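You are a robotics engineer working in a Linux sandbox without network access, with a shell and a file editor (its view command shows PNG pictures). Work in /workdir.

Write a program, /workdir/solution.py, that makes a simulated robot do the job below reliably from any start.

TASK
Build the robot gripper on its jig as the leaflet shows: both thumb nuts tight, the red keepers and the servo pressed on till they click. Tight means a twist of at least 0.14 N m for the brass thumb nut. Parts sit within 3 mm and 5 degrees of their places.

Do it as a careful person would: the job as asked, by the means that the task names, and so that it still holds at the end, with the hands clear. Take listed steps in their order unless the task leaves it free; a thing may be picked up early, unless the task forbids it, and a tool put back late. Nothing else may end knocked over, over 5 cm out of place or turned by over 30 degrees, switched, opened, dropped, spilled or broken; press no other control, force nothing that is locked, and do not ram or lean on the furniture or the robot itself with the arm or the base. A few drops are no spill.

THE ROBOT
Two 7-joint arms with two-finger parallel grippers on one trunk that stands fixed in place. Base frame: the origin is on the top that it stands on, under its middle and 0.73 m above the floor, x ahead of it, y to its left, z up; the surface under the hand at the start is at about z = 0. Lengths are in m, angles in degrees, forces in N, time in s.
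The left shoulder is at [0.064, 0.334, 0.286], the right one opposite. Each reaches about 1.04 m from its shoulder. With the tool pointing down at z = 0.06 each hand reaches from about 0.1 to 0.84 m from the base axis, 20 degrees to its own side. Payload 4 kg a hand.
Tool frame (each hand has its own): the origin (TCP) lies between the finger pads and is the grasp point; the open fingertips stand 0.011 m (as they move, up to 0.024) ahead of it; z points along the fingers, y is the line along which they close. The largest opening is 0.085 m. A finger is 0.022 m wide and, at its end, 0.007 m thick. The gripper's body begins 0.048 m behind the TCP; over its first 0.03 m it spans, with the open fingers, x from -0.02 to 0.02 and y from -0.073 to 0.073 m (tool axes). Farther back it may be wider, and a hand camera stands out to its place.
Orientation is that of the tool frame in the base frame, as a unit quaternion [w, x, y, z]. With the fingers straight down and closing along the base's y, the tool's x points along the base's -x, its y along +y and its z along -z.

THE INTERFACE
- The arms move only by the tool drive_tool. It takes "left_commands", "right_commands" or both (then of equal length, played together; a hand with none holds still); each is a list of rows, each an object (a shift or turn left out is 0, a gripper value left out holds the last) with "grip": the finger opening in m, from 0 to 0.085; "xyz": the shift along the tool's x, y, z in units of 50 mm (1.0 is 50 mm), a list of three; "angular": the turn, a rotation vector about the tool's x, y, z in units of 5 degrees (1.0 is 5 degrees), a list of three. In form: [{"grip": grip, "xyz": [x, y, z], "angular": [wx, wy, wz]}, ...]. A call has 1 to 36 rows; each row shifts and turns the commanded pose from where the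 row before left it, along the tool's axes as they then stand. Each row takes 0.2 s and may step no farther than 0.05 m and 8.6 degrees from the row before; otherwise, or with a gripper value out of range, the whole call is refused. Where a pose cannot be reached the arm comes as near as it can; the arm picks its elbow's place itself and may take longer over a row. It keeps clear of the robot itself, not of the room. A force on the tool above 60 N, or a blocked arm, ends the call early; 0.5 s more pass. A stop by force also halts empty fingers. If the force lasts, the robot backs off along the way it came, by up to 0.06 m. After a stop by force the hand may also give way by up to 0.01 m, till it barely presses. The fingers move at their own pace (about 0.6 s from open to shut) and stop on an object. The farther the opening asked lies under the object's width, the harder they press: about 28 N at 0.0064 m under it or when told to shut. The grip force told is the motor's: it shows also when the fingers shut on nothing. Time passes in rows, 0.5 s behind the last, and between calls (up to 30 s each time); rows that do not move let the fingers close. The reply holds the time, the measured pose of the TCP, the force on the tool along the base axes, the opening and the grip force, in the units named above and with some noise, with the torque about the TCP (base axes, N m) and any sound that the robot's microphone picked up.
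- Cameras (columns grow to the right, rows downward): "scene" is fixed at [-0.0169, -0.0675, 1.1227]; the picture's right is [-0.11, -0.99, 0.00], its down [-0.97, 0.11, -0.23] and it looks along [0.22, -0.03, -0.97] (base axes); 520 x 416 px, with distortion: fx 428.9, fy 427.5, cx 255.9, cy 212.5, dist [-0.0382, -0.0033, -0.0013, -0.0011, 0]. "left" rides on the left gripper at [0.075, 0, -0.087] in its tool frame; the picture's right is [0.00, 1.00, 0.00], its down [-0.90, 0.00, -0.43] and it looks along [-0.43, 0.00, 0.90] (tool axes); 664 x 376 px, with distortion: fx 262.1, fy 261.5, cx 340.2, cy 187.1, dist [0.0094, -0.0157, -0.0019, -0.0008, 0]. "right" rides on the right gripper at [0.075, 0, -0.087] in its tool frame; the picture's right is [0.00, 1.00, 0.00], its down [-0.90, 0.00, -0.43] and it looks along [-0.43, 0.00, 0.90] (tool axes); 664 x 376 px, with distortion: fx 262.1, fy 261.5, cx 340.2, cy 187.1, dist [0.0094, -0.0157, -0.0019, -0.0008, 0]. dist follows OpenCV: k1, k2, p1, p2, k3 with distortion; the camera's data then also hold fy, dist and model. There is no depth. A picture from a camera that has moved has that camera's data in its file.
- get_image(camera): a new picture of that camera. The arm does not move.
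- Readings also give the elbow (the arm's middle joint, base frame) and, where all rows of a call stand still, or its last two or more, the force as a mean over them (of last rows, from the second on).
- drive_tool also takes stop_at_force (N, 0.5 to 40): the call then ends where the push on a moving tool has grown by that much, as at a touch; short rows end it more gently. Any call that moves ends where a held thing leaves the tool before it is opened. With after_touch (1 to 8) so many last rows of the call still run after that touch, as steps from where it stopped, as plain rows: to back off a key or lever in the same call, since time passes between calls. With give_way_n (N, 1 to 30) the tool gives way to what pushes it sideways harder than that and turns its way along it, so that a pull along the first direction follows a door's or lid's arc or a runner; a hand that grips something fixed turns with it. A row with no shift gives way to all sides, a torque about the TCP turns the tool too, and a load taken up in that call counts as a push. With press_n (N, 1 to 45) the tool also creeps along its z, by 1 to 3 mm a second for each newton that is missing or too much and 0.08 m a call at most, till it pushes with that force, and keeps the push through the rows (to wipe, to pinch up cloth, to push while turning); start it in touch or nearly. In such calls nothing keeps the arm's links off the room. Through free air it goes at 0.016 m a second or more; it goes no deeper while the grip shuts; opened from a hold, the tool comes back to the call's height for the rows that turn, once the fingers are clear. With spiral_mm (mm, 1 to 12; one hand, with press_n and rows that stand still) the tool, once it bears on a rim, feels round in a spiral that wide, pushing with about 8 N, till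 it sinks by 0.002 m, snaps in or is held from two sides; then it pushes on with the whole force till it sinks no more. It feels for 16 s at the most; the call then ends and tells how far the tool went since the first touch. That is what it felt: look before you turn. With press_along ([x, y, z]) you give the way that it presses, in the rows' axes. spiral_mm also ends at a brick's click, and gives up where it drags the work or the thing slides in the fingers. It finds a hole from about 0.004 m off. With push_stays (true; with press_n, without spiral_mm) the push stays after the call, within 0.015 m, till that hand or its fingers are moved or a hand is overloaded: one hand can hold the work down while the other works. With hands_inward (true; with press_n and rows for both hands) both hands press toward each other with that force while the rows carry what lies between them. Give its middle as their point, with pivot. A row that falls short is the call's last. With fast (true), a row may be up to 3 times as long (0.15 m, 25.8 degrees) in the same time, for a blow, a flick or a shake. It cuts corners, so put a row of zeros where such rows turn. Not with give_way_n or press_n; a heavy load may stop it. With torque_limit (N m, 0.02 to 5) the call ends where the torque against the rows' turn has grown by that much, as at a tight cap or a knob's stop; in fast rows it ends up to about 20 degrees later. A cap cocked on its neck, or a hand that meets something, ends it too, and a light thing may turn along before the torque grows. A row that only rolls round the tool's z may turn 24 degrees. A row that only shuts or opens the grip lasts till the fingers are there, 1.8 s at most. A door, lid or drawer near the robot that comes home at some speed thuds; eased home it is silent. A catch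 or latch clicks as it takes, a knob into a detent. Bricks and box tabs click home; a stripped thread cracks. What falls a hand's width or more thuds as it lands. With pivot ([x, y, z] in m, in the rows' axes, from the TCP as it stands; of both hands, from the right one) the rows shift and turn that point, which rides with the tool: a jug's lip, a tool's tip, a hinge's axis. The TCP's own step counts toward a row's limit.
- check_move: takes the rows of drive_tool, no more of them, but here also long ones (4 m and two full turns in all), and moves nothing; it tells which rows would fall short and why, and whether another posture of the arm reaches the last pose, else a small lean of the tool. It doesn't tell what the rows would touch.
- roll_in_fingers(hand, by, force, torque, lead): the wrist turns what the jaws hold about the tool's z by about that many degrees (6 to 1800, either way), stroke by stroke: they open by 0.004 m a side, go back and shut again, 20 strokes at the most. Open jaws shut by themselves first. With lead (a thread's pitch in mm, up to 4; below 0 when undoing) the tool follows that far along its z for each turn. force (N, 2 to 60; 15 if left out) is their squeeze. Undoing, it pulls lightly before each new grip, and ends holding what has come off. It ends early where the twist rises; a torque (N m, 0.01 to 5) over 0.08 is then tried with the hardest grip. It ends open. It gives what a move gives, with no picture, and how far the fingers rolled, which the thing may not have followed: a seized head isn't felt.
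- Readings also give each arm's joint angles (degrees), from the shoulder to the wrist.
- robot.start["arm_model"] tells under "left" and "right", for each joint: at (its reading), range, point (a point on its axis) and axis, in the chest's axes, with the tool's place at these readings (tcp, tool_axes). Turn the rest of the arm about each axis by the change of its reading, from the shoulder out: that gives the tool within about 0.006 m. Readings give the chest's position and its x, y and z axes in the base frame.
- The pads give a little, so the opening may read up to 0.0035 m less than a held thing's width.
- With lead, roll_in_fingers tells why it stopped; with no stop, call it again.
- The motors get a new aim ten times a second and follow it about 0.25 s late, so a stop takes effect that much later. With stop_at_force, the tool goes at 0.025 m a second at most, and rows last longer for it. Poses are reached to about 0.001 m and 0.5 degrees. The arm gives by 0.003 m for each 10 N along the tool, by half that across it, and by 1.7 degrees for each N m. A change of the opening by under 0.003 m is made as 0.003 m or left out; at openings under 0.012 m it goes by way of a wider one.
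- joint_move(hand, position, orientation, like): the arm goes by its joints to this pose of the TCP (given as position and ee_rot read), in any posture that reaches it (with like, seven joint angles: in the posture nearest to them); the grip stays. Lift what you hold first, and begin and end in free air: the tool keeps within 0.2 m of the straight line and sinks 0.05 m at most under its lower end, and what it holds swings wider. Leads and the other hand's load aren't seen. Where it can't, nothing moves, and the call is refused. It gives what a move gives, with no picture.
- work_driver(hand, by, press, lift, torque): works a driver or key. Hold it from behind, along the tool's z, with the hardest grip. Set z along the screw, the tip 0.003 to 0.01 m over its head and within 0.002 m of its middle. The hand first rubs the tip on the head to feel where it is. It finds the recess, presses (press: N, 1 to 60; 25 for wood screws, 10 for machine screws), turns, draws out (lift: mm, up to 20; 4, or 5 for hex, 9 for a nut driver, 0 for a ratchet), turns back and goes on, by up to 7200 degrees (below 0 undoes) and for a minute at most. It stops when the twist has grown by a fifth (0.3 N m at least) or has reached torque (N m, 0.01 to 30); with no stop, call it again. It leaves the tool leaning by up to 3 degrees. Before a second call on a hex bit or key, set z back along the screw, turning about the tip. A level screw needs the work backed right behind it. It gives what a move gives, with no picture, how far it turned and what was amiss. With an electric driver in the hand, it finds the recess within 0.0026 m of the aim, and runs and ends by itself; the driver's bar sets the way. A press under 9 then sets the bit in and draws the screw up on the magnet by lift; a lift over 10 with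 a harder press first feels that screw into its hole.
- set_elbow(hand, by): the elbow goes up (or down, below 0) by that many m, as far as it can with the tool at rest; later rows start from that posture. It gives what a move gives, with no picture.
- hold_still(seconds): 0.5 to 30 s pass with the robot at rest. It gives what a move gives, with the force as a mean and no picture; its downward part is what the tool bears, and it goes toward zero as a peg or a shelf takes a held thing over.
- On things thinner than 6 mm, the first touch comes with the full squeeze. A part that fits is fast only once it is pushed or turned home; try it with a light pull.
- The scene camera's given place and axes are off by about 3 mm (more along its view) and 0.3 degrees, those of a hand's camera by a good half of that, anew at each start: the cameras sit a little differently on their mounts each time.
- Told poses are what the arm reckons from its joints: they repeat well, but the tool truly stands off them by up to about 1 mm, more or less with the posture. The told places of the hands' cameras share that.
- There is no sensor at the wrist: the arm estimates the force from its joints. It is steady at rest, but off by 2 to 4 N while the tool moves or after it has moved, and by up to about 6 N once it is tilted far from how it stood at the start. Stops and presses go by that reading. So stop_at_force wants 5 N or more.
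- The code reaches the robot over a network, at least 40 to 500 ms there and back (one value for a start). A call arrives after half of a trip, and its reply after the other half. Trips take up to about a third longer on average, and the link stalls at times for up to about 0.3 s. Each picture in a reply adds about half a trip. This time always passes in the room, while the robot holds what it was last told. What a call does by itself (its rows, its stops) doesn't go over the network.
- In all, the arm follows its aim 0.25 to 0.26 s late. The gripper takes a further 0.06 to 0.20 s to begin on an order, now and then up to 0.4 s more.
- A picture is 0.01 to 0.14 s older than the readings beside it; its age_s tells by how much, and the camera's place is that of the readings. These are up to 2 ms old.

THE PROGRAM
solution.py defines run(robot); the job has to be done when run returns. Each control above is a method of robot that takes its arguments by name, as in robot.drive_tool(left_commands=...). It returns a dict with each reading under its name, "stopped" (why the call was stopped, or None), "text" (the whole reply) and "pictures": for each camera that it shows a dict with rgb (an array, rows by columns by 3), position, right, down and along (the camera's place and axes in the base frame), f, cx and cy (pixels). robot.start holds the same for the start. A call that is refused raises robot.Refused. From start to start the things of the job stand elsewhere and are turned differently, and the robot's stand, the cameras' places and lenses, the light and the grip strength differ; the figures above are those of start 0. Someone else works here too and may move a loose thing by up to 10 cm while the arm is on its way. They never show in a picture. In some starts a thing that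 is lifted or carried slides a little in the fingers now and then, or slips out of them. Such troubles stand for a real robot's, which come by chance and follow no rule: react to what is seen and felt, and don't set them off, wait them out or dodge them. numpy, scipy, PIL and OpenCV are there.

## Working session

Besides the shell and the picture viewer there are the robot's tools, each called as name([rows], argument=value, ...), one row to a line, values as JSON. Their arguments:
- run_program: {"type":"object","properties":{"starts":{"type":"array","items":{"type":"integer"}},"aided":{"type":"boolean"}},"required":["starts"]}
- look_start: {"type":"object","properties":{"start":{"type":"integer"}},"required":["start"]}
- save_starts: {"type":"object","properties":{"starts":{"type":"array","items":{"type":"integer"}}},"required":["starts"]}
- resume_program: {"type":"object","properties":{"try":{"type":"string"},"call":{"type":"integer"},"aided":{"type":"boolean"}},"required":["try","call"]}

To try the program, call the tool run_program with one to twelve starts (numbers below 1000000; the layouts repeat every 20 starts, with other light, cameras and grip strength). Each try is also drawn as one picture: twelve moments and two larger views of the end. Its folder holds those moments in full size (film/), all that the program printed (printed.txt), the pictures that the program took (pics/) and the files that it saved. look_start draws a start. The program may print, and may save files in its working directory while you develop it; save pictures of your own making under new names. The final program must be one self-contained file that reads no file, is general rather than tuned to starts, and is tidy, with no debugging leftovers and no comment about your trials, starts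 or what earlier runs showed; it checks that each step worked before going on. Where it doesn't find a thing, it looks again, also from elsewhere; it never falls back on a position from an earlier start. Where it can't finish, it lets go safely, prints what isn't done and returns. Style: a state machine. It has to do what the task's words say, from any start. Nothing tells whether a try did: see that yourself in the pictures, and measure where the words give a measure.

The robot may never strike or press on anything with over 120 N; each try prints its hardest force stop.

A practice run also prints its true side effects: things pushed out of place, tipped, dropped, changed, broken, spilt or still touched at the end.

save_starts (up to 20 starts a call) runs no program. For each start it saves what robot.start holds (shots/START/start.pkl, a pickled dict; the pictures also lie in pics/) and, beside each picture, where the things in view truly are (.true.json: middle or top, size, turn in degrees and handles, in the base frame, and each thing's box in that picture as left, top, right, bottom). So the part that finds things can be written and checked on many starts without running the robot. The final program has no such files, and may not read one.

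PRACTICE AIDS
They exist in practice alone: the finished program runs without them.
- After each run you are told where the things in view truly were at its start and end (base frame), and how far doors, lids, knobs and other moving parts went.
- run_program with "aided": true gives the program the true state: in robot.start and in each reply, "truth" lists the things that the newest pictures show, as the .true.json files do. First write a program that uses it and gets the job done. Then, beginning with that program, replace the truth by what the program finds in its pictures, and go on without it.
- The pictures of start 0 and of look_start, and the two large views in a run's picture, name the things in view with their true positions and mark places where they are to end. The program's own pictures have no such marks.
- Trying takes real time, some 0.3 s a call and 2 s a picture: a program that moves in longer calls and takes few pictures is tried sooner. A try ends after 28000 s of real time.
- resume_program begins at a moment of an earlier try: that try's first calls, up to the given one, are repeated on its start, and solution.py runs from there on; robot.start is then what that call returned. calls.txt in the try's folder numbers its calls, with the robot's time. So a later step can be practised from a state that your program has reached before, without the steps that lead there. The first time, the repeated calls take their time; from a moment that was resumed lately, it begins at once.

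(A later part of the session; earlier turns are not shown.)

```bash
cd /workdir; cat src/d_vision.py src/e_search.py
```

```text
# ---------------------------------------------------------------- pictures

SLANTS = 6


def ramp(value, zero, one):
    return np.clip((value - zero) / (one - zero), 0, 1)


def camera_pose(picture):
    axes = np.column_stack([picture["right"], picture["down"], picture["along"]])
    return pose(1000 * np.asarray(picture["position"]), Rotation.from_matrix(axes).as_matrix())


class View:
    """A picture from a hand camera, with the maps that models are matched against."""
    SLOPE_UNIT = np.float32(0.01)

    def __init__(self, picture, hand):
        self.hand, self.tool, self.boxes = hand, hand.tool, gripper_boxes(hand.opening)[:FINGER_BOXES]
        self.told = camera_pose(picture)
        self.focal = np.array([picture["f"], picture.get("fy", picture["f"])])
        self.middle = np.array([picture["cx"], picture["cy"]])
        self.distortion = np.asarray(picture.get("dist", np.zeros(5)), float)
        self.rgb = picture["rgb"]  # DEV
        smooth = cv2.GaussianBlur(np.asarray(picture["rgb"], np.float32), (0, 0), 0.6)
        self.size, self.grey = np.array(smooth.shape[1::-1]), smooth.mean(2)
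        self.slopes = [np.rint(cv2.Scharr(smooth, -1, *order) / 32 / self.SLOPE_UNIT).astype(np.int16)
                       for order in ((1, 0), (0, 1))]
        self.grain = float(np.median(np.linalg.norm(self.slopes[0] * self.SLOPE_UNIT, axis=2)))
        self.open = self.beside(apply(self.tool, box_corners(self.boxes[:6])))
        self.maps, self.searched = np.zeros((len(TINTS) + SLANTS, *self.grey.shape), np.uint8), False
        for layer, tint in zip(self.maps, self.classify(smooth)):
            layer[:] = np.where(self.open, 255 * tint, 90)

    @property
    def eye(self):
        return self.told @ self.hand.camera_error

    @staticmethod
    def classify(rgb):
        """How well each pixel suits each of TINTS; the green table gives the level of the light."""
        hue, saturation, value = cv2.split(cv2.cvtColor(rgb / 255, cv2.COLOR_RGB2HSV))

        def band(middle, half, least):
            return (ramp(np.abs(wrap(hue - middle)), half + 5, half)
                    * ramp(saturation, least - 0.1, least) * ramp(value * saturation, 0.03, 0.07))

        green = band(140, 40, 0.18)
        level = value / (np.median(value[green > 0.5]) if (green > 0.5).mean() > 0.01 else np.median(value))
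        plain = ramp(saturation, 0.3, 0.22) * (1 - green)
        glare = ramp(rgb[..., :2].min(2), 215, 240)
        maps = {"green": green, "red": band(0, 13, 0.35), "orange": band(27, 10, 0.45), "yellow": band(53, 9, 0.45),
                "brass": np.maximum(band(42, 11, 0.3), glare), "blue": band(215, 20, 0.38),
                "white": plain * np.maximum(ramp(level, 1.1, 1.4), ramp(value, 0.75, 0.85)),
                "bright": plain * np.maximum(ramp(level, 1.5, 1.7), ramp(value, 0.8, 0.9)),
                "black": ramp(level, 0.85, 0.55) * (1 - green), "grey": plain, "metal": plain}
        return [maps[tint] for tint in TINTS]

    def beside(self, hulls):
        """The pixels that none of these sets of points covers."""
        mask = np.ones(self.grey.shape, np.uint8)
        for points in hulls:
            cv2.fillConvexPoly(mask, cv2.convexHull(np.round(self.project(points)).astype(np.int32)), 0)
        mask[[0, -1]] = mask[:, [0, -1]] = 0
        return mask > 0

    def search_maps(self):
        """The tints, and for each of SLANTS directions how near a pixel is to such an edge."""
        if not self.searched:
            self.searched, width = True, 1 + 2 * round(1.6 * self.focal[0] / self.eye[2, 3])
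            gx, gy = (slope * self.SLOPE_UNIT for slope in self.slopes)
            for layer, slant in zip(self.maps[len(TINTS):], np.arange(SLANTS) * np.pi / SLANTS):
                cos, sin = float(np.cos(slant)), float(np.sin(slant))
                slope, skew = np.linalg.norm(gx * cos + gy * sin, axis=2), np.linalg.norm(gx * sin - gy * cos, axis=2)
                strength = np.maximum(slope - 1.5 * skew - 1.5 * self.grain, 0) / (self.grey + 40)
                near = cv2.dilate(strength / (strength + 0.04), np.ones((width, width)))
                layer[:] = np.where(self.open, 255 * cv2.blur(near, (width, width)), 90)
        return self.maps

    def scale_at(self, point):
        """Pixels for each mm."""
        return self.focal[0] / max(apply(inverse(self.eye), point)[2], 30)

    def project(self, points):
        local = apply(inverse(self.eye), points)
        depth = np.maximum(local[..., 2], 1)
        x, y = np.clip(local[..., 0] / depth, -1.6, 1.6), np.clip(local[..., 1] / depth, -1, 1)
        k1, k2, p1, p2, k3 = self.distortion
        r = x * x + y * y
        gain = 1 + r * (k1 + r * (k2 + r * k3))
        bent = np.stack([x * gain + 2 * p1 * x * y + p2 * (r + 2 * x * x),
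                         y * gain + 2 * p2 * x * y + p1 * (r + 2 * y * y)], -1)
        return bent * self.focal + self.middle

    def on_level(self, pixels, height):
        """Where the rays through these pixels meet a level plane."""
        flat = (np.asarray(pixels, float).reshape(-1, 1, 2) - self.middle) / self.focal
        flat = cv2.undistortPoints(flat, np.eye(3), self.distortion)[:, 0]
        eye = self.eye
        rays = np.insert(flat, 2, 1, 1) @ eye[:3, :3].T
        return eye[:3, 3] + rays * (height - eye[2, 3]) / np.minimum(rays[:, 2:], -1e-3)

    def shows(self, points, others=(), border=3):
        """Which points lie in the picture with neither the gripper nor other bodies before them."""
        pixels, eye = self.project(points), self.eye[:3, 3]
        seen = np.all((pixels > border) & (pixels < self.size - 1 - border), axis=1)
        to_tool = inverse(self.tool)
        local = apply(to_tool, points[seen])[:, None]
        enter, leave = ray_span(local, unit(apply(to_tool, eye) - local), self.boxes[:, 0], self.boxes[:, 1])
        seen[seen] = ~(leave > enter).any(1)
        for body in others:
            back = inverse(body.pose)
            seen[seen] = ~body.shape.hides(apply(back, points[seen]), apply(back, eye))
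        return seen

    def tint_at(self, tint, pixels):
        cell = np.clip(np.round(pixels).astype(int), 0, self.size - 1)
        return self.maps[tint, cell[..., 1], cell[..., 0]] / 255


class Outline:
    """The edge samples of a shape that one view shows, with their places in the picture."""

    def __init__(self, shape, frame, view, others=(), most=400):
        eye = apply(inverse(frame), view.eye[:3, 3])
        rays = unit(eye - shape.points)
        first, second = np.einsum("ij,ij->i", shape.first, rays), np.einsum("ij,ij->i", shape.second, rays)
        second[shape.paint] = -1
        contour = (first > 0) != (second > 0)
        chosen = np.flatnonzero(contour | (shape.sharp & (first > 0.08) & (second > 0.08)))
        thinning = max(1.0, len(chosen) / most)
        chosen = chosen[:most]
        lifted = shape.points[chosen] + 1.4 * shape.cell * unit(shape.first[chosen] + shape.second[chosen])
        free = ~shape.hides(lifted, eye)
        seen = view.shows(apply(frame, lifted[free]), others)
        self.view, self.in_sight = view, seen.mean() if len(seen) else 0.0
        self.index = chosen = chosen[free][seen]
        self.points = apply(frame, shape.points[chosen])
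        self.pixels = view.project(self.points)
        along = view.project(self.points + shape.steps[chosen] @ frame[:3, :3].T) - self.pixels
        self.length = np.linalg.norm(along, axis=1) * thinning
        self.outward = unit(along)[:, ::-1] * [-1, 1] * np.where(first[chosen] > 0, 1, -1)[:, None]
        self.contour, self.line, self.tint = contour[chosen], shape.line[chosen], shape.tint[chosen]

    def match(self, reach):
        """For each sample, the offset to the likeliest edge across it and how clear that edge is."""
        view, step = self.view, 0.5 if reach < 5 else 1.0
        offsets = np.arange(-np.ceil(reach) - step, np.ceil(reach) + 1.5 * step, step)
        across = self.outward[:, None].astype(np.float32)
        probes = (self.pixels[:, None] + offsets[:, None] * across).astype(np.float32)

        def read(image, shift=0.0):
            return cv2.remap(image, probes + float(shift) * across, None, cv2.INTER_CUBIC,
                             borderMode=cv2.BORDER_REPLICATE)

        grey, (gx, gy) = read(view.grey), (read(slope) * view.SLOPE_UNIT for slope in view.slopes)
        slope = np.linalg.norm(gx * across[..., :1] + gy * across[..., 1:], axis=2)
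        skew = np.linalg.norm(gx * across[..., 1:] - gy * across[..., :1], axis=2)
        if self.line.any():
            width = max(1.5, 1.2 * view.focal[0] / np.linalg.norm(self.points.mean(0) - view.eye[:3, 3]))
            ridge = (read(view.grey, width / 3) + read(view.grey, -width / 3) + grey) / 3 \
                - (read(view.grey, width) + read(view.grey, -width)) / 2
            slope[self.line] = ridge[self.line]
        strength = np.maximum(slope - skew - 1.5 * view.grain, 0) / (grey + 40)
        clarity = strength / (strength + 0.025)
        inner = view.tint_at(self.tint[:, None], probes - 1.5 * across)
        outer = view.tint_at(self.tint[:, None], probes + 2.0 * across)
        likely = np.where(self.contour[:, None], (0.5 + 0.5 * inner) * (1 - 0.4 * outer),
                          0.5 + 0.25 * (inner + outer))
        likely = np.where(self.line[:, None], 1, likely) * strength / (strength + 0.06)
        peak = (slope[:, 1:-1] >= slope[:, :-2]) & (slope[:, 1:-1] > slope[:, 2:])
        merit = peak * (likely * np.exp(-1.2 * (offsets / reach) ** 2))[:, 1:-1]
        rows, best = np.arange(len(merit)), merit.argmax(1) + 1
        before, top, after = slope[rows, best - 1], slope[rows, best], slope[rows, best + 1]
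        fine = np.clip((after - before) / np.maximum(2 * (2 * top - before - after), 1e-6), -0.5, 0.5)
        return offsets[best] + step * fine, clarity[rows, best] * (merit.max(1) > 0)

    def jacobian(self, about):
        """Pixels moved outward for a shift (mm) and a turn (degrees) of the body about a point."""
        eye = self.view.eye
        local = apply(inverse(eye), self.points)
        gain = self.outward * self.view.focal / local[:, 2:]
        push = np.insert(gain, 2, -np.sum(gain * local[:, :2], 1) / local[:, 2], 1) @ eye[:3, :3].T
        return np.hstack([push, np.radians(np.cross(self.points - about, push))])


class Fit:
    """The pose of a shape refined on the edges in some views, and how well it explains them.

    `slack` tells how far the first guess may be off: mm along, then degrees about, the given axes.
    Each picture may be shifted by a pixel or so, since the arm stands a little off its told pose.
    """

    def __init__(self, shape, guess, views, others=(), slack=(20, 20, 20, 30, 30, 30), axes=None,
                 reaches=(7, 5, 3, 2, 1.5), most=400):
        self.shape, self.pose, self.views, self.others = shape, guess, views, others
        self.shifts = np.zeros((len(views), 2))
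        axes = np.kron(np.eye(2), np.eye(3) if axes is None else axes)
        prior = np.eye(6 + self.shifts.size) * (1.0 if len(views) > 1 else 1e4)
        prior[:6, :6] = self.certainty = axes @ np.diag(1 / np.square(slack, dtype=float)) @ axes.T
        for reach in reaches:
            self.improve(guess, prior, reach, most)
        self.judge(most)

    def outlines(self, most):
        for i, view in enumerate(self.views):
            outline = Outline(self.shape, self.pose, view, self.others, most)
            outline.pixels += self.shifts[i]
            if len(outline.points) > 5:
                yield i, outline

    def improve(self, guess, prior, reach, most):
        centre, rows = apply(self.pose, self.shape.centre), []
        for i, outline in self.outlines(most):
            offset, clarity = outline.match(reach)
            rows.append(np.column_stack([offset, clarity ** 2 * outline.length / reach ** 2, outline.jacobian(centre),
                                         np.kron(np.eye(len(self.views))[i], outline.outward)]))
        if not rows:
            return
        rows = np.vstack(rows)
        offset, weight, jacobian = rows[:, 0], rows[:, 1], rows[:, 2:]
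        drift = np.concatenate([centre - apply(guess, self.shape.centre),
                                turn_vector(self.pose[:3, :3] @ guess[:3, :3].T), self.shifts.ravel()])
        change = np.zeros(len(drift))
        for width in reach * np.array([1, 0.6, 0.4, 0.3, 0.3]):
            robust = weight / (1 + ((offset - jacobian @ change) / width) ** 2) ** 2
            doubt = np.linalg.inv(jacobian.T @ (robust[:, None] * jacobian) + prior)
            change = doubt @ (jacobian.T @ (robust * offset) - prior @ drift)
        self.certainty = np.linalg.inv(doubt[:6, :6])
        self.shifts += change[6:].reshape(-1, 2)
        self.pose = shifted(turned(self.pose, turn(change[3:6], np.linalg.norm(change[3:6])), centre), change[:3])

    def judge(self, most):
        """Sets the share of the edges that are found, and of the faces that have the right colour."""
        found, expected, suited, area, self.in_sight = 0.0, 1e-9, 0.0, 1e-9, 0.0
        for i, outline in self.outlines(most):
            offset, clarity = outline.match(2)
            weight = outline.length * np.where(outline.contour, 1, 0.4)
            found += np.sum(weight * clarity * np.exp(-(offset / 1.2) ** 2))
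            expected += weight.sum()
            self.in_sight = max(self.in_sight, outline.in_sight)
            pixels, tints, sizes = visible_faces(self.shape, self.pose, outline.view, self.others, most)
            suited += sizes @ outline.view.tint_at(tints, pixels + self.shifts[i])
            area += sizes.sum()
        self.length, self.edges, self.colour = expected, found / expected, suited / area
        self.score = self.edges * (0.4 + 0.6 * self.colour)
        self.evidence = self.score * (expected / max(len(self.views), 1)) ** 0.45


def visible_faces(shape, frame, view, others, most):
    """Pixels on the faces that a view shows, with their tints and the area that each stands for."""
    eye = apply(inverse(frame), view.eye[:3, 3])
    points, normals, tints = shape.face_points[:most], shape.face_normals[:most], shape.face_tint[:most]
    facing = np.einsum("ij,ij->i", normals, unit(eye - points))
    mirroring = np.isin(tints, [TINTS.index(tint) for tint in ("white", "brass", "metal")])
    chosen = np.flatnonzero((facing > 0.1) & ~(mirroring & (normals @ frame[2, :3] < 0.5)))
    lifted = points[chosen] + 1.4 * shape.cell * normals[chosen]
    chosen = chosen[~shape.hides(lifted, eye) & view.shows(apply(frame, lifted), others)]
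    area = shape.spacing ** 2 * len(shape.face_points) / len(points)
    return view.project(apply(frame, points[chosen])), tints[chosen], facing[chosen] * area


# ---------------------------------------------------------------- finding things

class TableMap:
    """A map of where any of the views shows the bare green table."""
    CELL, CORNER, SIZE = 4.0, np.array([-100.0, -1000.0]), (250, 500)

    def __init__(self, views):
        cells = np.mgrid[:self.SIZE[0], :self.SIZE[1]].reshape(2, -1).T
        points = np.insert(self.CORNER + cells * self.CELL, 2, 4, 1)
        green = np.full(len(points), -1.0)
        for view in views:
            seen = view.shows(points)
            green[seen] = np.maximum(green[seen], view.tint_at(TINTS.index("green"), view.project(points[seen])))
        self.covered = np.where(green < 0, 0, 1 - 2 * green).reshape(self.SIZE).astype(np.float32)
        self.bare = ndimage.binary_opening(self.covered < -0.5, iterations=2)
        self.spots = points[self.bare.ravel()] * [1, 1, 0]

    def cells(self, points):
        cells = np.round((points[..., :2] - self.CORNER) / self.CELL).astype(int)
        return tuple(np.moveaxis(np.clip(cells, 0, np.subtract(self.SIZE, 1)), -1, 0))

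    def distances(self, points):
        """How far each cell lies from the nearest of these points, as seen from above."""
        free = np.ones(self.SIZE, bool)
        free[self.cells(points)] = False
        return ndimage.distance_transform_edt(free) * self.CELL

    def drawn(self, outlines, frame, corner, size):
        mask = np.zeros(size, np.uint8)
        for outline in outlines:
            cells = (apply(frame, np.insert(outline, 2, 0, 1))[:, :2] - corner) / self.CELL
            cv2.fillPoly(mask, [np.round(cells[:, ::-1]).astype(np.int32)], 1)
        return mask

    def locate(self, outlines):
        """The pose at which these outlines cover the table with green all round them."""
        half = int(np.linalg.norm(np.vstack(outlines), axis=1).max() / self.CELL) + 8
        best = (0.0, None)
        for yaw in range(0, 360, 3):
            inside = self.drawn(outlines, flat_pose(0, 0, 0, yaw), -half * self.CELL, (2 * half + 1,) * 2)
            ring = cv2.dilate(inside, np.ones((9, 9))) - inside
            scores = cv2.filter2D(self.covered, -1, inside / inside.sum() - ring / ring.sum(),
                                  borderType=cv2.BORDER_CONSTANT)
            if scores.max() > best[0]:
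                x, y = self.CORNER + self.CELL * np.array(np.unravel_index(scores.argmax(), self.SIZE))
                best = (scores.max(), flat_pose(x, y, 0, yaw))
        if best[0] < 1.0:
            return None
        self.covered[self.drawn(outlines, best[1], self.CORNER, self.SIZE) > 0] = 0
        return best[1]


def calibrate(jig, views, others=()):
    """Finds how each camera sits on its mount, such that all views agree on one level jig."""
    hands = list({view.hand.side: view.hand for view in views}.values())
    fits = [Fit(jig.shape, jig.pose, [view], others, (4, 4, 4, 1, 1, 1), most=1500) for view in views]
    fits = [fit for fit in fits if fit.edges > 0.35 and fit.in_sight > 0.25]
    arm_play = np.diag(np.square([0.4, 0.4, 0.4, 0.1, 0.1, 0.1]))
    weights = [np.linalg.cholesky(np.linalg.inv(np.linalg.inv(fit.certainty) + arm_play)).T for fit in fits]

    def unpack(values):
        errors = [pose(v[:3], turn(v[3:], np.linalg.norm(v[3:]))) for v in values[3:].reshape(-1, 6)]
        return jig.pose @ flat_pose(values[0], values[1], 0, values[2]), errors

    def misfit(values):
        frame, errors = unpack(values)
        terms = [values[:3] / 20, values[3:] / np.tile([3, 3, 3, 0.25, 0.25, 0.25], len(hands))]
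        for fit, weight in zip(fits, weights):
            view = fit.views[0]
            seen = view.told @ errors[hands.index(view.hand)] @ inverse(view.eye) @ fit.pose
            terms.append(weight @ np.append(seen[:3, 3] - frame[:3, 3], turn_vector(seen[:3, :3] @ frame[:3, :3].T)))
        return np.concatenate(terms)

    jig.pose, errors = unpack(least_squares(misfit, np.zeros(3 + 6 * len(hands))).x)
    for hand, error in zip(hands, errors):
        hand.camera_error = error
    return len(fits)


def blobs(kind, view, unexplained):
    """The patches of a kind's colour in a view, each as how odd its size is, the view, its middle and radius."""
    for tint, usual in kind.marks.items():
        mask = ((view.maps[tint] > 127) & unexplained).astype(np.uint8)
        _, _, stats, middles = cv2.connectedComponentsWithStats(cv2.morphologyEx(mask, cv2.MORPH_OPEN, None))
        for (_, _, width, height, area), middle in zip(stats[1:], view.on_level(middles, 15)[1:]):
            scale = view.scale_at(middle)
            radius = np.hypot(width, height) / 2 / scale
            if area / scale ** 2 > 50 + kind.shape.radius and radius < 160 and scale > 0.5:
                yield abs(np.log(radius / usual)), view, middle, radius


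def template(shape, frame, view):
    """Probes for a shape at a pose: the layer of the search maps, the pixel and the weight of each."""
    eye = apply(inverse(frame), view.eye[:3, 3])
    edges, faces = slice(0, 260), slice(0, 90)
    rays = eye - shape.points[edges]
    first, second = np.sum(shape.first[edges] * rays, 1) > 0, np.sum(shape.second[edges] * rays, 1) > 0
    rim = np.flatnonzero(first != (second & ~shape.paint[edges]))
    front = np.flatnonzero(np.sum(shape.face_normals[faces] * unit(eye - shape.face_points[faces]), 1) > 0.5)
    points = np.vstack([shape.points[rim], shape.points[rim] + shape.steps[rim], shape.face_points[front]])
    start, end, inside = np.split(view.project(apply(frame, points)), [len(rim), 2 * len(rim)])
    along = end - start
    slant = np.round(np.arctan2(along[:, 0], -along[:, 1]) * SLANTS / np.pi).astype(int) % SLANTS
    lengths = np.linalg.norm(along, axis=1)
    order = np.argsort(np.append(rim / edges.stop, front / faces.stop))
    return (np.append(len(TINTS) + slant, shape.face_tint[front])[order],
            np.round(np.vstack([start, inside])).astype(int)[order],
            np.append(0.65 * lengths / lengths.sum(), np.full(len(front), 0.35 / max(len(front), 1)))[order])


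def placements(kind, view, up, middle, spread):
    """The poses, with `up` upward and within `spread` of a point, whose outline suits a view best."""
    shape = kind.shape
    spins = 1 if kind.round and abs(up[2]) > 0.99 else int(12 + 1.1 * shape.radius)
    centre = view.on_level(view.project(middle), 6 - ((shape.corners - shape.centre) @ up).min())[0]
    grid = np.mgrid[-spread:spread + 1:2.5, -spread:spread + 1:2.5].reshape(2, -1).T
    grid = np.round(view.scale_at(centre) * grid[np.linalg.norm(grid, axis=1) <= spread]).astype(int)
    maps, frames, merits = view.search_maps(), [], np.zeros(spins)
    for i in range(spins):
        rot = turn(Z, 360 * i / spins) @ lying(up)
        frame = pose(centre - rot @ shape.centre, rot)
        layers, pixels, weights = template(shape, frame, view)
        offsets = grid
        for count in (24, len(layers)):
            columns = np.clip(pixels[:count, 0] + offsets[:, :1], 0, view.size[0] - 1)
            rows = np.clip(pixels[:count, 1] + offsets[:, 1:], 0, view.size[1] - 1)
            scores = maps[layers[:count], rows, columns] @ weights[:count]
            offsets = offsets[np.argsort(-scores)[:40]]
        frames.append((frame, view.project(centre) + offsets[0]))
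        merits[i] = scores.max() / 255
    peaks = np.flatnonzero((merits >= ndimage.maximum_filter1d(merits, spins // 6 + 1, mode="wrap")) & (merits > 0.45))
    return [shifted(frames[i][0], view.on_level(frames[i][1], centre[2])[0] - centre)
            for i in peaks[np.argsort(-merits[peaks])][:3]]


def best_views(shape, frame, views, most=4):
    points = apply(frame, shape.face_points[:30])
    worth = np.array([view.shows(points).mean() * view.scale_at(points.mean(0)) for view in views])
    return [views[i] for i in np.argsort(-worth)[:most] if worth[i] > 0.35 * worth.max()]


def best_fit(kind, fits):
    """The fit above the table with the most evidence; a plain underside suits too easily and counts for less."""
    def merit(fit):
        lowest = apply(fit.pose, kind.shape.corners)[:, 2].min()
        return fit.evidence * (0.93 if kind.tilt(fit.pose) > 135 else 1) * (0.3 + 0.7 * ramp(lowest, -12, -3))

    return max(fits, key=merit, default=None)


def polished(kind, fit):
    """A fit, or a better one with the part rolled about its length."""
    def again(rot, **options):
        start = turned(fit.pose, rot, apply(fit.pose, kind.shape.centre))
        return Fit(kind.shape, start, fit.views, fit.others, most=300, **options)

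    rolls = (-35, -15, 15, 35, 90, -90, 180)
    lines = (X, Y) if kind.round else (fit.pose[:3, 0],)
    fit = best_fit(kind, [fit] + [again(turn(line, roll)) for line in lines for roll in rolls])
    return best_fit(kind, [fit, again(np.eye(3), reaches=(3, 2, 1.5))])


def keyed(kind, fit):
    """The pose of a fit, turned end for end if the part's key shows at the other end."""
    def support(frame):
        key = Fit(kind.key, frame, fit.views, [*fit.others, Body(kind.shape, frame)],
                  (0.5, 0.5, 0.5, 0.01, 0.01, 0.01), reaches=[2])
        return (key.edges - 0.45) * key.length

    return max(fit.pose, fit.pose @ flat_pose(0, 0, 0, 180), key=support) if kind.key else fit.pose


def sighting(kind, views, view, middle, radius, ups, others):
    """The best fit of a kind of part to a patch of colour in one of the views."""
    shape, fits = kind.shape, []
    spread = min(12 + abs(radius - shape.radius), 70)
    for up in ups:
        for frame in placements(kind, view, up, middle, spread):
            reaches = view.scale_at(middle) * np.array([5, 4, 3])
            first = Fit(shape, frame, [view], others, (8, 8, 8, 15, 15, 15), None, reaches, 200)
            if first.score > 0.12:
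                fits.append(Fit(shape, first.pose, best_views(shape, first.pose, views), others, most=300))
    fit = best_fit(kind, fits)
    return polished(kind, fit) if fit and fit.score > 0.27 else None


def held_fit(kind, expected, view, others):
    """How a part lies between the jaws: about as expected, unless the picture clearly shows that it has slid."""
    tool = view.tool

    def fit(start, slack, reaches):
        return Fit(kind.shape, start, [view], others, slack, tool[:3, :3], reaches, 900)

    near = fit(expected, (2, 2, 1, 2, 2, 3), (7, 5, 3, 2, 1.5, 1.5))
    starts = [turned(expected, turn(tool[:3, 1], swing), apply(tool, (0, 0, 18))) for swing in (0, -12, 12)]
    far = max((fit(start, (6, 3, 5, 6, 15, 6), (14, 10, 7, 5, 3, 2, 1.5)) for start in starts),
              key=lambda found: found.score)
    log('  near', near.score, 'far', far.score, gap(near.pose, far.pose, kind.shape.centre))  # DEV
    return far if far.score > near.score + 0.15 else near
```

```bash
cd /workdir; cat dev/env.py dev/rv.py dev/cl.py dev/ed.py dev/det.py dev/plan_test.py dev/both.sh; grep -v STATE runs/017_start6/log.txt | grep -n -i "nut\|trouble" | head -50
```

```text
import os
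os.environ['OPENBLAS_NUM_THREADS']='1'
import sys; sys.path.insert(0,'/workdir/dev')
import build,time,json
_s=build.source(); open('/tmp/sol_src.py','w').write(_s)
exec(compile(_s,'/tmp/sol_src.py','exec'))
from v import load,mont,save,glob,pickle
np.set_printoptions(suppress=True,precision=2,linewidth=160)
def log(*a): print(*a)
class FakeHand:
    def __init__(s,side='left'): s.camera_error=np.eye(4); s.side=side
def mkview(f,hands):
    d=load(f); side=d.get('side')
    if side is None:
        side=min(('left','right'),key=lambda h:np.linalg.norm(np.array(d['last'][h+'_position'])-d['position']))
        w,x,y,z=d['last'][side+'_ee_rot']; d['tool']=pose(1000*np.array(d['last'][side+'_position']),Rotation.from_quat([x,y,z,w]).as_matrix())
    h=hands.setdefault(side,FakeHand(side)); h.tool=d['tool']; h.opening=1000*d['last'][side+'_opening']
    v=View(d,h); v.name=os.path.basename(f)[:-4]; v.truth=d.get('truth'); v.d=d
    return v
def overlay(view,items,z=2,size=None,gam=.8,others=(),centre=None):
    "items: (shape,pose)"
    os_=[Outline(s,T,view,others,1500) for s,T in items]
    px=np.vstack([o.pixels for o in os_]) if os_ else np.zeros((0,2))
    if size is None: c=view.size/2; size=view.size*z
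    else: c=(px.min(0)+px.max(0))/2 if len(px) else view.size/2
    if centre is not None: c=centre
    if z is None: z=min(6,.85*min(np.array(size)/(np.ptp(px,axis=0)+4))) if len(px) else 1
    M=np.array([[z,0,-z*c[0]+size[0]/2],[0,z,-z*c[1]+size[1]/2]])
    a=cv2.warpAffine(np.float32(view.rgb),M,(int(size[0]),int(size[1])),flags=cv2.INTER_CUBIC); a=(255*(np.clip(a,0,255)/255)**gam).astype('uint8')
    for p in px@M[:,:2].T+M[:,2]:
        x,y=np.round(p-.5).astype(int)
        if x>=0 and y>=0: a[y:y+(2 if z>1.2 else 1),x:x+(2 if z>1.2 else 1)]=(255,0,255)
    cv2.putText(a,getattr(view,'name',''),(3,12),0,.45,(255,255,0),1)
    return a
from env import *
def calls(run):
    f=open(f'/workdir/runs/{run}/calls.pkl','rb'); L=[]
    while True:
        try: L.append(pickle.load(f))
        except EOFError: return L
def tool_of(r,s): return pose(1000*np.array(r[s+'_position']),Rotation.from_quat(np.roll(r[s+'_ee_rot'],-1)).as_matrix())
class Run:
    def __init__(s,run):
        s.run=run; s.L=calls(run); s.hands={k:FakeHand(k) for k in('left','right')}; s.rd=[]; rd={}
        for name,k,r in s.L:
            if isinstance(r,dict): rd={**rd,**r}
            s.rd.append(rd)
        s.cks=sorted(int(f.split('ck')[-1][:-4]) for f in glob.glob(f'/workdir/runs/{run}/ck*.pkl'))
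        s.lines=open(f'/workdir/runs/{run}/log.txt').read().splitlines(); s.off=int(s.lines[0].split()[0])
        s.pics=[i+s.off for i,c in enumerate(s.L) if c[0]=='get_image']
    def state(s,n): return [l.split()[3] for l in s.lines if ' STATE ' in l and int(l.split()[0])<n][-1]
    def ck(s,n): return load(f'/workdir/runs/{s.run}/ck{max([c for c in s.cks if c<n] or s.cks[:1])}.pkl')
    def world(s,n,W):
        d=s.ck(n)
        for p,q in zip(W.parts,d['parts']): p.pose,p.mounted,p.fixed=q
        W.jig.pose=W.trays.pose=W.rests.pose=d['jig']; W.leaflet.pose=d['leaflet']; W.wall.pose=d['wall']; W.table=TableMap.__new__(TableMap); W.table.__dict__=d['plan']
        for h,e in zip(s.hands.values(),d['err']): h.camera_error=e
        return W
    def view(s,n):
        i=n-s.off; name,k,r=s.L[i]; side=k['camera']; h=s.hands[side]; h.tool=tool_of(s.rd[i],side); h.opening=float(np.clip(1000*s.rd[i][side+'_opening'],0,85))
        d=dict(r['pictures'][side]); F=sorted(glob.glob(f'/workdir/runs/{s.run}/pics/*.png'),key=lambda f:int(os.path.basename(f).split('_')[0])); f=F[len(F)-len(s.pics)+s.pics.index(n)]; assert side in f
        d['rgb']=cv2.imread(f)[:,:,::-1]; v=View(d,h); v.name=f'{n}{side[0]}'; v.truth=r.get('truth'); return v
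from rv import *
R=Run(sys.argv[1]); a,b=int(sys.argv[2]),int(sys.argv[3])
for n in range(a,min(b+1,len(R.L)+R.off)):
    name,k,r=R.L[n-R.off]
    if name in('get_image','check_move','start') or not isinstance(r,dict): print(n,name,r if not isinstance(r,dict) else r['text'][:150] if name=='check_move' and 'fall short' in r['text'] else ''); continue
    s=k.get('hand') or ('left' if 'left_commands' in k else 'right'); T=tool_of(r,s)
    print(n,round(r['clock'],1),name[:5],s[0],len(k.get(s+'_commands',[])),{a:b for a,b in k.items() if 'commands' not in a and a not in('hand','position','orientation','like')},np.round(T[:3,3],1),round(bearing(-T[:3,0]),1),'F',r[s+'_force'],'M',r[s+'_moment'],'o',round(r[s+'_opening']*1000,1),r[s+'_gripper_force'],(r['stopped'] or '')[:60],r.get('heard',''),r[s+'_joint angles'] if len(sys.argv)>4 else '')
def ed(f,*pairs):
    p='/workdir/src/'+f if '/' not in f else f; s=open(p).read()
    for a,b in zip(pairs[::2],pairs[1::2]):
        assert s.count(a)==1,(f,s.count(a),a[:70])
        s=s.replace(a,b)
    open(p,'w').write(s)
from env import *
import sys
t=time.time(); STEPS=leaflet_steps(); KINDS=list({k.name:k for k,_ in STEPS}.values()); JIG=Shape(jig_solids(),1,2.); LEAF=Shape(leaflet_solids(),6,10.); print('models',time.time()-t)
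NAMES={'palm plate':'white palm plate','blue-dot finger':'blue-dot gripper finger','yellow-dot finger':'yellow-dot gripper finger','orange link':'orange link','blue gear arm':'blue gear arm','yellow gear arm':'yellow gear arm','wrist stub':'aluminium wrist stub','red keeper':'red pin keeper','cover plate':'white cover plate','thumb nut':'brass thumb nut','servo':'black servo'}
def views_of(st):
    h={}; vs=[mkview(f,h) for f in sorted(glob.glob(f'/workdir/runs/00[69]_start{st}/*.pkl'))]
    tr={}
    for v in vs:
        for t in v.truth: tr[(t['name'],tuple(np.round(t['centre'],2)))]=t
    return vs,h,list(tr.values())
def setup(st):
    vs,h,tr=views_of(st); t=time.time(); plan=TableMap(vs)
    b=plan.locate([rectangle(-144,144,-77,77)]+[rectangle(x-140,x+140,-83,173) for x in(-320,320)]); s1=plan.last
    l=plan.locate([rectangle(0,193,-210,210)]); s2=plan.last
    jig=Body(JIG,shifted(b,8*Z)); jig.pose=Fit(JIG,jig.pose,best_views(JIG,jig.pose,vs),slack=(9,9,.001,.001,.001,3)).pose
    n=calibrate(jig,vs)
    L=[t for t in tr if t['name']=='leaflet'][0]
    print(st,'bench',round(s1,2),jig.pose[:3,3],round(bearing(jig.pose[:3,0]),2),n,'leaf',round(s2,2),None if l is None else (apply(l,(96,0,0))[:2]-1000*np.array(L['centre'][:2]),round(bearing(l[:3,0])),L['yaw']+90),[np.round(np.append(x.camera_error[:3,3],turn_vector(x.camera_error[:3,:3])),1).tolist() for x in h.values()],round(time.time()-t,1))
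    return vs,tr,jig,l,plan
if __name__=='__main__':
    for st in range(20): setup(st)
SH=[np.array([62.4,334.8,286.]),np.array([62.4,-334.8,286.])]
def world(st,W=None,views=True):
    W=W or Workplace(SH); d=pickle.load(open(f'/workdir/view/world{st}.pkl','rb'))
    for p,q in zip(W.parts,d['poses']): p.pose=q; p.mounted=p.fixed=False
    W.jig.pose=W.trays.pose=W.rests.pose=d['jig']; W.leaflet.pose=d['leaflet']; W.wall.pose=d['wall']; W.table=TableMap.__new__(TableMap); W.table.__dict__=d['plan']
    if not views: return W
    vs,h,tr=views_of(st)
    for k in h: h[k].camera_error=d['err'][k]
    return W,vs,tr
K={k.name:k for k in KINDS}
from det import *
from types import SimpleNamespace as NS
exec(open('/workdir/dev/trace.py').read()); T_.f=sys.stdout; SAVE=False
W=Workplace(SH)
for st in map(int,sys.argv[1:]):
    start=pickle.load(open(f'/workdir/shots/{st}/start.pkl','rb')); m=Assembler.__new__(Assembler); rd=dict(start)
    m.arms=[Arm(NS(start=start),s,rd) for s in('left','right')]; m.place=world(st,W,False); m.planner=Planner(W,m.arms); t=time.time(); o=f'{st}:'
    for p in W.parts:
        for i in range(8):
            pl=m.planner.plan_for(p)
            if pl is None: o+=f' [NO PLAN {p.kind.name} {np.round(p.centre)} t{p.kind.tilt(p.pose):.0f}]'; p.pose=W.jig.pose@p.seat; p.mounted=p.fixed=True; break
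            if not pl.mounting: o+=f' (mv {pl.part.kind.name[:8]} t{pl.part.kind.tilt(pl.part.pose):.0f}>{pl.part.kind.tilt(pl.target):.0f} c{pl.cost:.0f})'
            else: o+=f' {pl.arm.side[0]}{pl.cost:.0f}'
            q=pl.part; q.pose=q.kind.righted(pl.target); tool=pl.target@pl.hold; rd[pl.arm.side+'_position']=tool[:3,3]/1000; rd[pl.arm.side+'_ee_rot']=np.roll(Rotation.from_matrix(tool[:3,:3]).as_quat(),1)
            if pl.mounting: p.mounted=p.fixed=True; break
            if q.kind.tilt(q.pose)<40: q.pose=turned(q.pose,turn_between(q.pose[:3,2],Z),q.centre); q.pose=shifted(q.pose,-q.cloud[:,2].min()*Z)
    print(o,f'{time.time()-t:.0f}s',flush=True)
cd /workdir/dev; timeout 570 python3 - 0 1 2 3 4 5 6 7 8 9 < $1 > /tmp/o0 2>&1 & timeout 570 python3 - 10 11 12 13 14 15 16 17 18 19 < $1 > /tmp/o1 2>&1; wait; cat /tmp/o0 /tmp/o1 | grep -v ^models
33:105 180s plan thumb nut left move cost 0.70 w 19.96 31.96 hold [ 0.  -0.   4.5] [ 0. -0. -1.] at [322.  18.  37.] roll -35 to [440. 164.  29.] -9
34:111 187s part thumb nut ([322.   17.4  15. ] tilt 0.00) score 0.85 (true-est [-0.   0.6 -0. ] tilt 0)
35:111 187s plan thumb nut left move cost 0.46 w 19.96 31.96 hold [-0.   0.   4.5] [-0.  0. -1.] at [322.  17.  37.] roll -37 to [440. 164.  29.] -9
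41:125 209s part thumb nut ([440.  164.2   7. ] tilt 0.00) score 0.74 (true-est [-0.   0.8 -0. ] tilt 0)
49:138 232s TROUBLE stopped in row 12 (left hand): the held thing left the tool; the commanded pose is now the measured one
146:317 504s TROUBLE stopped in row 8 (left hand): the held thing left the tool; the commanded pose is now the measured one
147:327 511s gone thumb nut [440.02 164.16   7.  ] 0.09 1.00
225:454 705s plan thumb nut left mount cost 0.44 w 20.00 32.00 hold [0.  0.  1.2] [ 0.  0. -1.] at [440. 175.  26.] roll 63 to [320. 220.  63.] 67
226:460 710s part thumb nut ([439.9 174.5   7. ] tilt 0.00) score 0.55 (true-est [ 0.1  1.5 -0. ] tilt 0)
227:460 710s plan thumb nut left mount cost 0.20 w 20.00 32.00 hold [0.  0.  1.2] [ 0.  0. -1.] at [440. 174.  26.] roll 62 to [320. 220.  63.] 67
236:472 729s short thumb nut 5.98 [-0.41 -0.77  5.99] 0.45 [-1.5 -1.3 -2.3]
238:477 734s inspect thumb nut 0.65 [-0.03 -0.04  5.19] [ 1.86  0.16 -0.  ] (true-est [-0.2  0.1  1.9] tilt 0)
250:500 946s inspect thumb nut 0.69 [-0.11  0.   -1.41] [ 0.8  -1.33  0.  ] (true-est [-0.6 -0.2  1.7] tilt 0)
251:500 946s plan thumb nut left mount cost 2.17 w 19.96 31.96 hold [0.  0.  8.4] [ 0.  0. -1.] at [480. 186.  33.] roll 98 to [320. 174.  70.] 59
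252:506 953s part thumb nut ([481.2 186.9   7. ] tilt 180.00) score 0.53 (true-est [-0.2  0.1  0. ] tilt 0)
253:506 953s plan thumb nut left move cost 27.86 w 20.00 27.00 hold [ 0.  -0.   8.5] [-0.    0.34  0.94] at [481. 179.  28.] roll 43 to [603. 495.  24.] 139
259:522 1002s part thumb nut ([ 605.7 -162.3   10. ] tilt 90.00) score 0.49 (true-est [1.3 1.3 0. ] tilt 90)
260:522 1002s plan thumb nut right move cost 11.31 w 20.00 32.00 hold [-0.   4.  14.5] [-0.  1.  0.] at [ 613. -161.   30.] roll 6 to [ 608. -175.   26.] -147
261:522 1002s TROUBLE there is no place to look from
262:524 1022s plan thumb nut right move cost 11.31 w 20.00 32.00 hold [-0.   4.  14.5] [-0.  1.  0.] at [ 613. -161.   30.] roll 6 to [ 608. -175.   26.] -147
263:524 1022s TROUBLE there is no place to look from
264:525 1039s plan thumb nut right move cost 11.31 w 20.00 32.00 hold [-0.   4.  14.5] [-0.  1.  0.] at [ 613. -161.   30.] roll 6 to [ 608. -175.   26.] -147
265:525 1039s TROUBLE there is no place to look from
266:526 1054s plan thumb nut right move cost 11.31 w 20.00 32.00 hold [-0.   4.  14.5] [-0.  1.  0.] at [ 613. -161.   30.] roll 6 to [ 608. -175.   26.] -147
267:526 1054s TROUBLE there is no place to look from
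268:527 1073s plan thumb nut right move cost 11.31 w 20.00 32.00 hold [-0.   4.  14.5] [-0.  1.  0.] at [ 613. -161.   30.] roll 6 to [ 608. -175.   26.] -147
269:527 1073s TROUBLE there is no place to look from
270:528 1092s plan thumb nut right move cost 11.31 w 20.00 32.00 hold [-0.   4.  14.5] [-0.  1.  0.] at [ 613. -161.   30.] roll 6 to [ 608. -175.   26.] -147
271:528 1092s TROUBLE there is no place to look from
272:529 1107s plan thumb nut right move cost 11.31 w 20.00 32.00 hold [-0.   4.  14.5] [-0.  1.  0.] at [ 613. -161.   30.] roll 6 to [ 608. -175.   26.] -147
273:529 1107s TROUBLE there is no place to look from
274:530 1123s plan thumb nut right move cost 11.31 w 20.00 32.00 hold [-0.   4.  14.5] [-0.  1.  0.] at [ 613. -161.   30.] roll 6 to [ 608. -175.   26.] -147
275:530 1123s TROUBLE there is no place to look from
276:531 1142s plan thumb nut right move cost 11.31 w 20.00 32.00 hold [-0.   4.  14.5] [-0.  1.  0.] at [ 613. -161.   30.] roll 6 to [ 608. -175.   26.] -147
277:531 1142s TROUBLE there is no place to look from
278:532 1158s plan thumb nut right move cost 11.31 w 20.00 32.00 hold [-0.   4.  14.5] [-0.  1.  0.] at [ 613. -161.   30.] roll 6 to [ 608. -175.   26.] -147
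279:532 1158s TROUBLE there is no place to look from
280:533 1175s plan thumb nut right move cost 11.31 w 20.00 32.00 hold [-0.   4.  14.5] [-0.  1.  0.] at [ 613. -161.   30.] roll 6 to [ 608. -175.   26.] -147
281:533 1175s TROUBLE there is no place to look from
282:534 1195s plan thumb nut right move cost 11.31 w 20.00 32.00 hold [-0.   4.  14.5] [-0.  1.  0.] at [ 613. -161.   30.] roll 6 to [ 608. -175.   26.] -147
283:534 1195s TROUBLE there is no place to look from
284:535 1212s plan thumb nut right move cost 11.31 w 20.00 32.00 hold [-0.   4.  14.5] [-0.  1.  0.] at [ 613. -161.   30.] roll 6 to [ 608. -175.   26.] -147
285:535 1212s TROUBLE there is no place to look from
286:536 1239s plan thumb nut right move cost 11.31 w 20.00 32.00 hold [-0.   4.  14.5] [-0.  1.  0.] at [ 613. -161.   30.] roll 6 to [ 608. -175.   26.] -147
287:536 1239s TROUBLE there is no place to look from
288:537 1267s plan thumb nut right move cost 11.31 w 20.00 32.00 hold [-0.   4.  14.5] [-0.  1.  0.] at [ 613. -161.   30.] roll 6 to [ 608. -175.   26.] -147
289:537 1267s TROUBLE there is no place to look from
290:538 1291s plan thumb nut right move cost 11.31 w 20.00 32.00 hold [-0.   4.  14.5] [-0.  1.  0.] at [ 613. -161.   30.] roll 6 to [ 608. -175.   26.] -147
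291:538 1291s TROUBLE there is no place to look from
292:539 1320s plan thumb nut right move cost 11.31 w 20.00 32.00 hold [-0.   4.  14.5] [-0.  1.  0.] at [ 613. -161.   30.] roll 6 to [ 608. -175.   26.] -147
```

```bash
cd /workdir; sed -n '/^500 /,/^524 /p' runs/017_start6/log.txt | cut -c1-220; grep -h "tilt 180" runs/01[3-7]_start*/log.txt | cut -c1-160 | head -40
```

```text
500 946s   jig 0.61 [-0.04  0.5  -1.06] [-0.12  0.01 -0.33]
500 946s inspect thumb nut 0.69 [-0.11  0.   -1.41] [ 0.8  -1.33  0.  ] (true-est [-0.6 -0.2  1.7] tilt 0)
500 946s STATE choose 07:39 274
500 946s STATE approach
500 946s plan thumb nut left mount cost 2.17 w 19.96 31.96 hold [0.  0.  8.4] [ 0.  0. -1.] at [480. 186.  33.] roll 98 to [320. 174.  70.] 59
506 953s part thumb nut ([481.2 186.9   7. ] tilt 180.00) score 0.53 (true-est [-0.2  0.1  0. ] tilt 0)
506 953s STATE grasp
506 953s plan thumb nut left move cost 27.86 w 20.00 27.00 hold [ 0.  -0.   8.5] [-0.    0.34  0.94] at [481. 179.  28.] roll 43 to [603. 495.  24.] 139
511 985s closed 20.80 20.00 (1.58 0.43) 33.6
512 985s   near 0.38 far 0.39 (2.03 3.39)
512 985s held 0.38 d [-1.66  0.2  -0.23] rot [ 0.42  0.07 -0.33] open 20.80
513 987s STATE put_aside
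515 996s STATE lay_down
516 996s   near 0.32 far 0.36 (0.92 5.09)
516 996s held 0.32 d [0.62 0.21 0.02] rot [ 0.48  0.53 -0.24] open 20.80
522 1002s part thumb nut ([ 605.7 -162.3   10. ] tilt 90.00) score 0.49 (true-est [1.3 1.3 0. ] tilt 90)
522 1002s STATE choose 07:40 274
522 1002s STATE approach
522 1002s plan thumb nut right move cost 11.31 w 20.00 32.00 hold [-0.   4.  14.5] [-0.  1.  0.] at [ 613. -161.   30.] roll 6 to [ 608. -175.   26.] -147
522 1002s TROUBLE there is no place to look from
522 1002s STATE recover
524 1022s STATE choose 07:41 274
291 575s part orange link ([ 141.4 -171.3    4.5] tilt 0.00) score 0.84 (true-est [1.6 0.3 0.5] tilt 180)
299 592s part orange link ([ 142.7 -172.3    4.5] tilt 0.00) score 0.87 (true-est [0.3 1.3 0.5] tilt 180)
314 619s inspect orange link 0.80 [ 0.12  0.09 -0.23] [-0.34  1.12 -0.09] (true-est [1.2 1.2 1.5] tilt 180)
502 1124s part thumb nut ([192.8 -56.6   7. ] tilt 180.00) score 0.45 (true-est [-0.8 -0.4  0. ] tilt 0)
219 533s part orange link ([ 153.4 -173.9    4.5] tilt 0.00) score 0.89 (true-est [-1.4  0.9  0.5] tilt 180)
227 551s part orange link ([ 152.6 -172.5    4.5] tilt 0.00) score 0.77 (true-est [-0.6 -0.5  0.5] tilt 180)
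244 586s inspect orange link 0.73 [-0.   -0.01  0.6 ] [-0.14 -0.02 -0.14] (true-est [-0.6  0.9  1.6] tilt 180)
436 752s inspect red keeper 0.76 [ 0.16  0.   -0.37] [-0.18  0.77  0.02] (true-est [ 0.3  1.  -1.3] tilt 180)
448 774s inspect red keeper 0.77 [-0.12  0.06 -0.57] [-0.62 -0.34  0.21] (true-est [ 0.1  0.9 -1.5] tilt 180)
460 796s inspect red keeper 0.76 [-0.02  0.01  0.  ] [-0.22 -0.54 -0.  ] (true-est [ 0.4  0.2 -1.4] tilt 180)
472 818s inspect red keeper 0.75 [-0.24  0.05  0.14] [-0.28 -1.02  0.09] (true-est [-0.8  0.7 -1.6] tilt 180)
484 840s inspect red keeper 0.72 [-0.26  0.03  0.9 ] [ 0.28 -1.67  0.06] (true-est [-0.7 -0.1 -1.5] tilt 180)
496 861s inspect red keeper 0.75 [-0.3   0.05  0.79] [ 0.2  -1.74  0.18] (true-est [-0.8  0.1 -1.5] tilt 180)
508 882s inspect red keeper 0.76 [ 0.02 -0.07  0.84] [ 0.5  -0.88  0.03] (true-est [ 0.3 -0.1 -1.9] tilt 180)
520 904s inspect red keeper 0.74 [-0.21  0.    0.8 ] [ 0.37 -1.61  0.13] (true-est [ 0.2 -0.2 -1.8] tilt 180)
532 925s inspect red keeper 0.73 [-0.13 -0.02  0.89] [ 0.39 -1.13  0.1 ] (true-est [ 0.3 -0.1 -1.5] tilt 180)
544 946s inspect red keeper 0.74 [-0.23  0.01  1.09] [ 0.45 -1.57  0.11] (true-est [-1.   0.1 -1.5] tilt 180)
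556 968s inspect red keeper 0.74 [-0.1  -0.04  1.07] [ 0.57 -1.29  0.16] (true-est [ 0.1 -0.2 -1.5] tilt 180)
568 990s inspect red keeper 0.72 [-0.21 -0.01  0.96] [ 0.46 -1.52  0.09] (true-est [-1.  -0.1 -1.8] tilt 180)
580 1011s inspect red keeper 0.75 [-0.06 -0.07  0.75] [ 0.4  -1.12  0.15] (true-est [ 0.1 -0.  -1.6] tilt 180)
592 1032s inspect red keeper 0.74 [-0.03 -0.06  0.92] [ 0.58 -1.06  0.13] (true-est [ 0.1 -0.1 -1.6] tilt 180)
604 1054s inspect red keeper 0.78 [-0.14  0.    0.31] [ 0.25 -0.74  0.11] (true-est [ 0.   0.4 -1.8] tilt 180)
616 1075s inspect red keeper 0.75 [-0.08 -0.05  0.63] [ 0.54 -1.21  0.19] (true-est [ 0.  -0.3 -1.8] tilt 180)
628 1097s inspect red keeper 0.74 [-0.19  0.01  0.84] [ 0.47 -1.46  0.05] (true-est [ 0.1 -0.2 -1.6] tilt 180)
640 1119s inspect red keeper 0.73 [-0.3   0.06  0.97] [ 0.45 -1.8   0.19] (true-est [-0.7 -0.1 -1.6] tilt 180)
652 1141s inspect red keeper 0.73 [-0.34  0.07  0.93] [ 0.44 -1.88  0.12] (true-est [-0.7 -0.3 -1.5] tilt 180)
664 1163s inspect red keeper 0.73 [-0.35  0.08  0.92] [ 0.24 -1.93  0.17] (true-est [-0.9 -0.1 -1.4] tilt 180)
676 1185s inspect red keeper 0.74 [-0.36  0.09  0.71] [ 0.13 -2.07  0.17] (true-est [-0.6 -0.2 -1.7] tilt 180)
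688 1206s inspect red keeper 0.72 [-0.37  0.07  0.92] [ 0.2  -2.27  0.22] (true-est [-0.7 -0.2 -1.5] tilt 180)
700 1228s inspect red keeper 0.73 [-0.31  0.06  1.02] [ 0.39 -1.92  0.21] (true-est [-0.7 -0.1 -1.6] tilt 180)
712 1250s inspect red keeper 0.72 [-0.28  0.05  1.16] [ 0.56 -1.74  0.17] (true-est [-0.9 -0.2 -1.7] tilt 180)
724 1271s inspect red keeper 0.72 [-0.22  0.02  0.91] [ 0.52 -1.52  0.21] (true-est [-0.7 -0.3 -1.4] tilt 180)
736 1293s inspect red keeper 0.73 [-0.33  0.06  0.96] [ 0.32 -2.11  0.19] (true-est [-0.7 -0.3 -1.6] tilt 180)
748 1314s inspect red keeper 0.70 [-0.32  0.05  0.84] [ 0.24 -2.17  0.22] (true-est [-0.8 -0.1 -1.5] tilt 180)
506 953s part thumb nut ([481.2 186.9   7. ] tilt 180.00) score 0.53 (true-est [-0.2  0.1  0. ] tilt 0)
```

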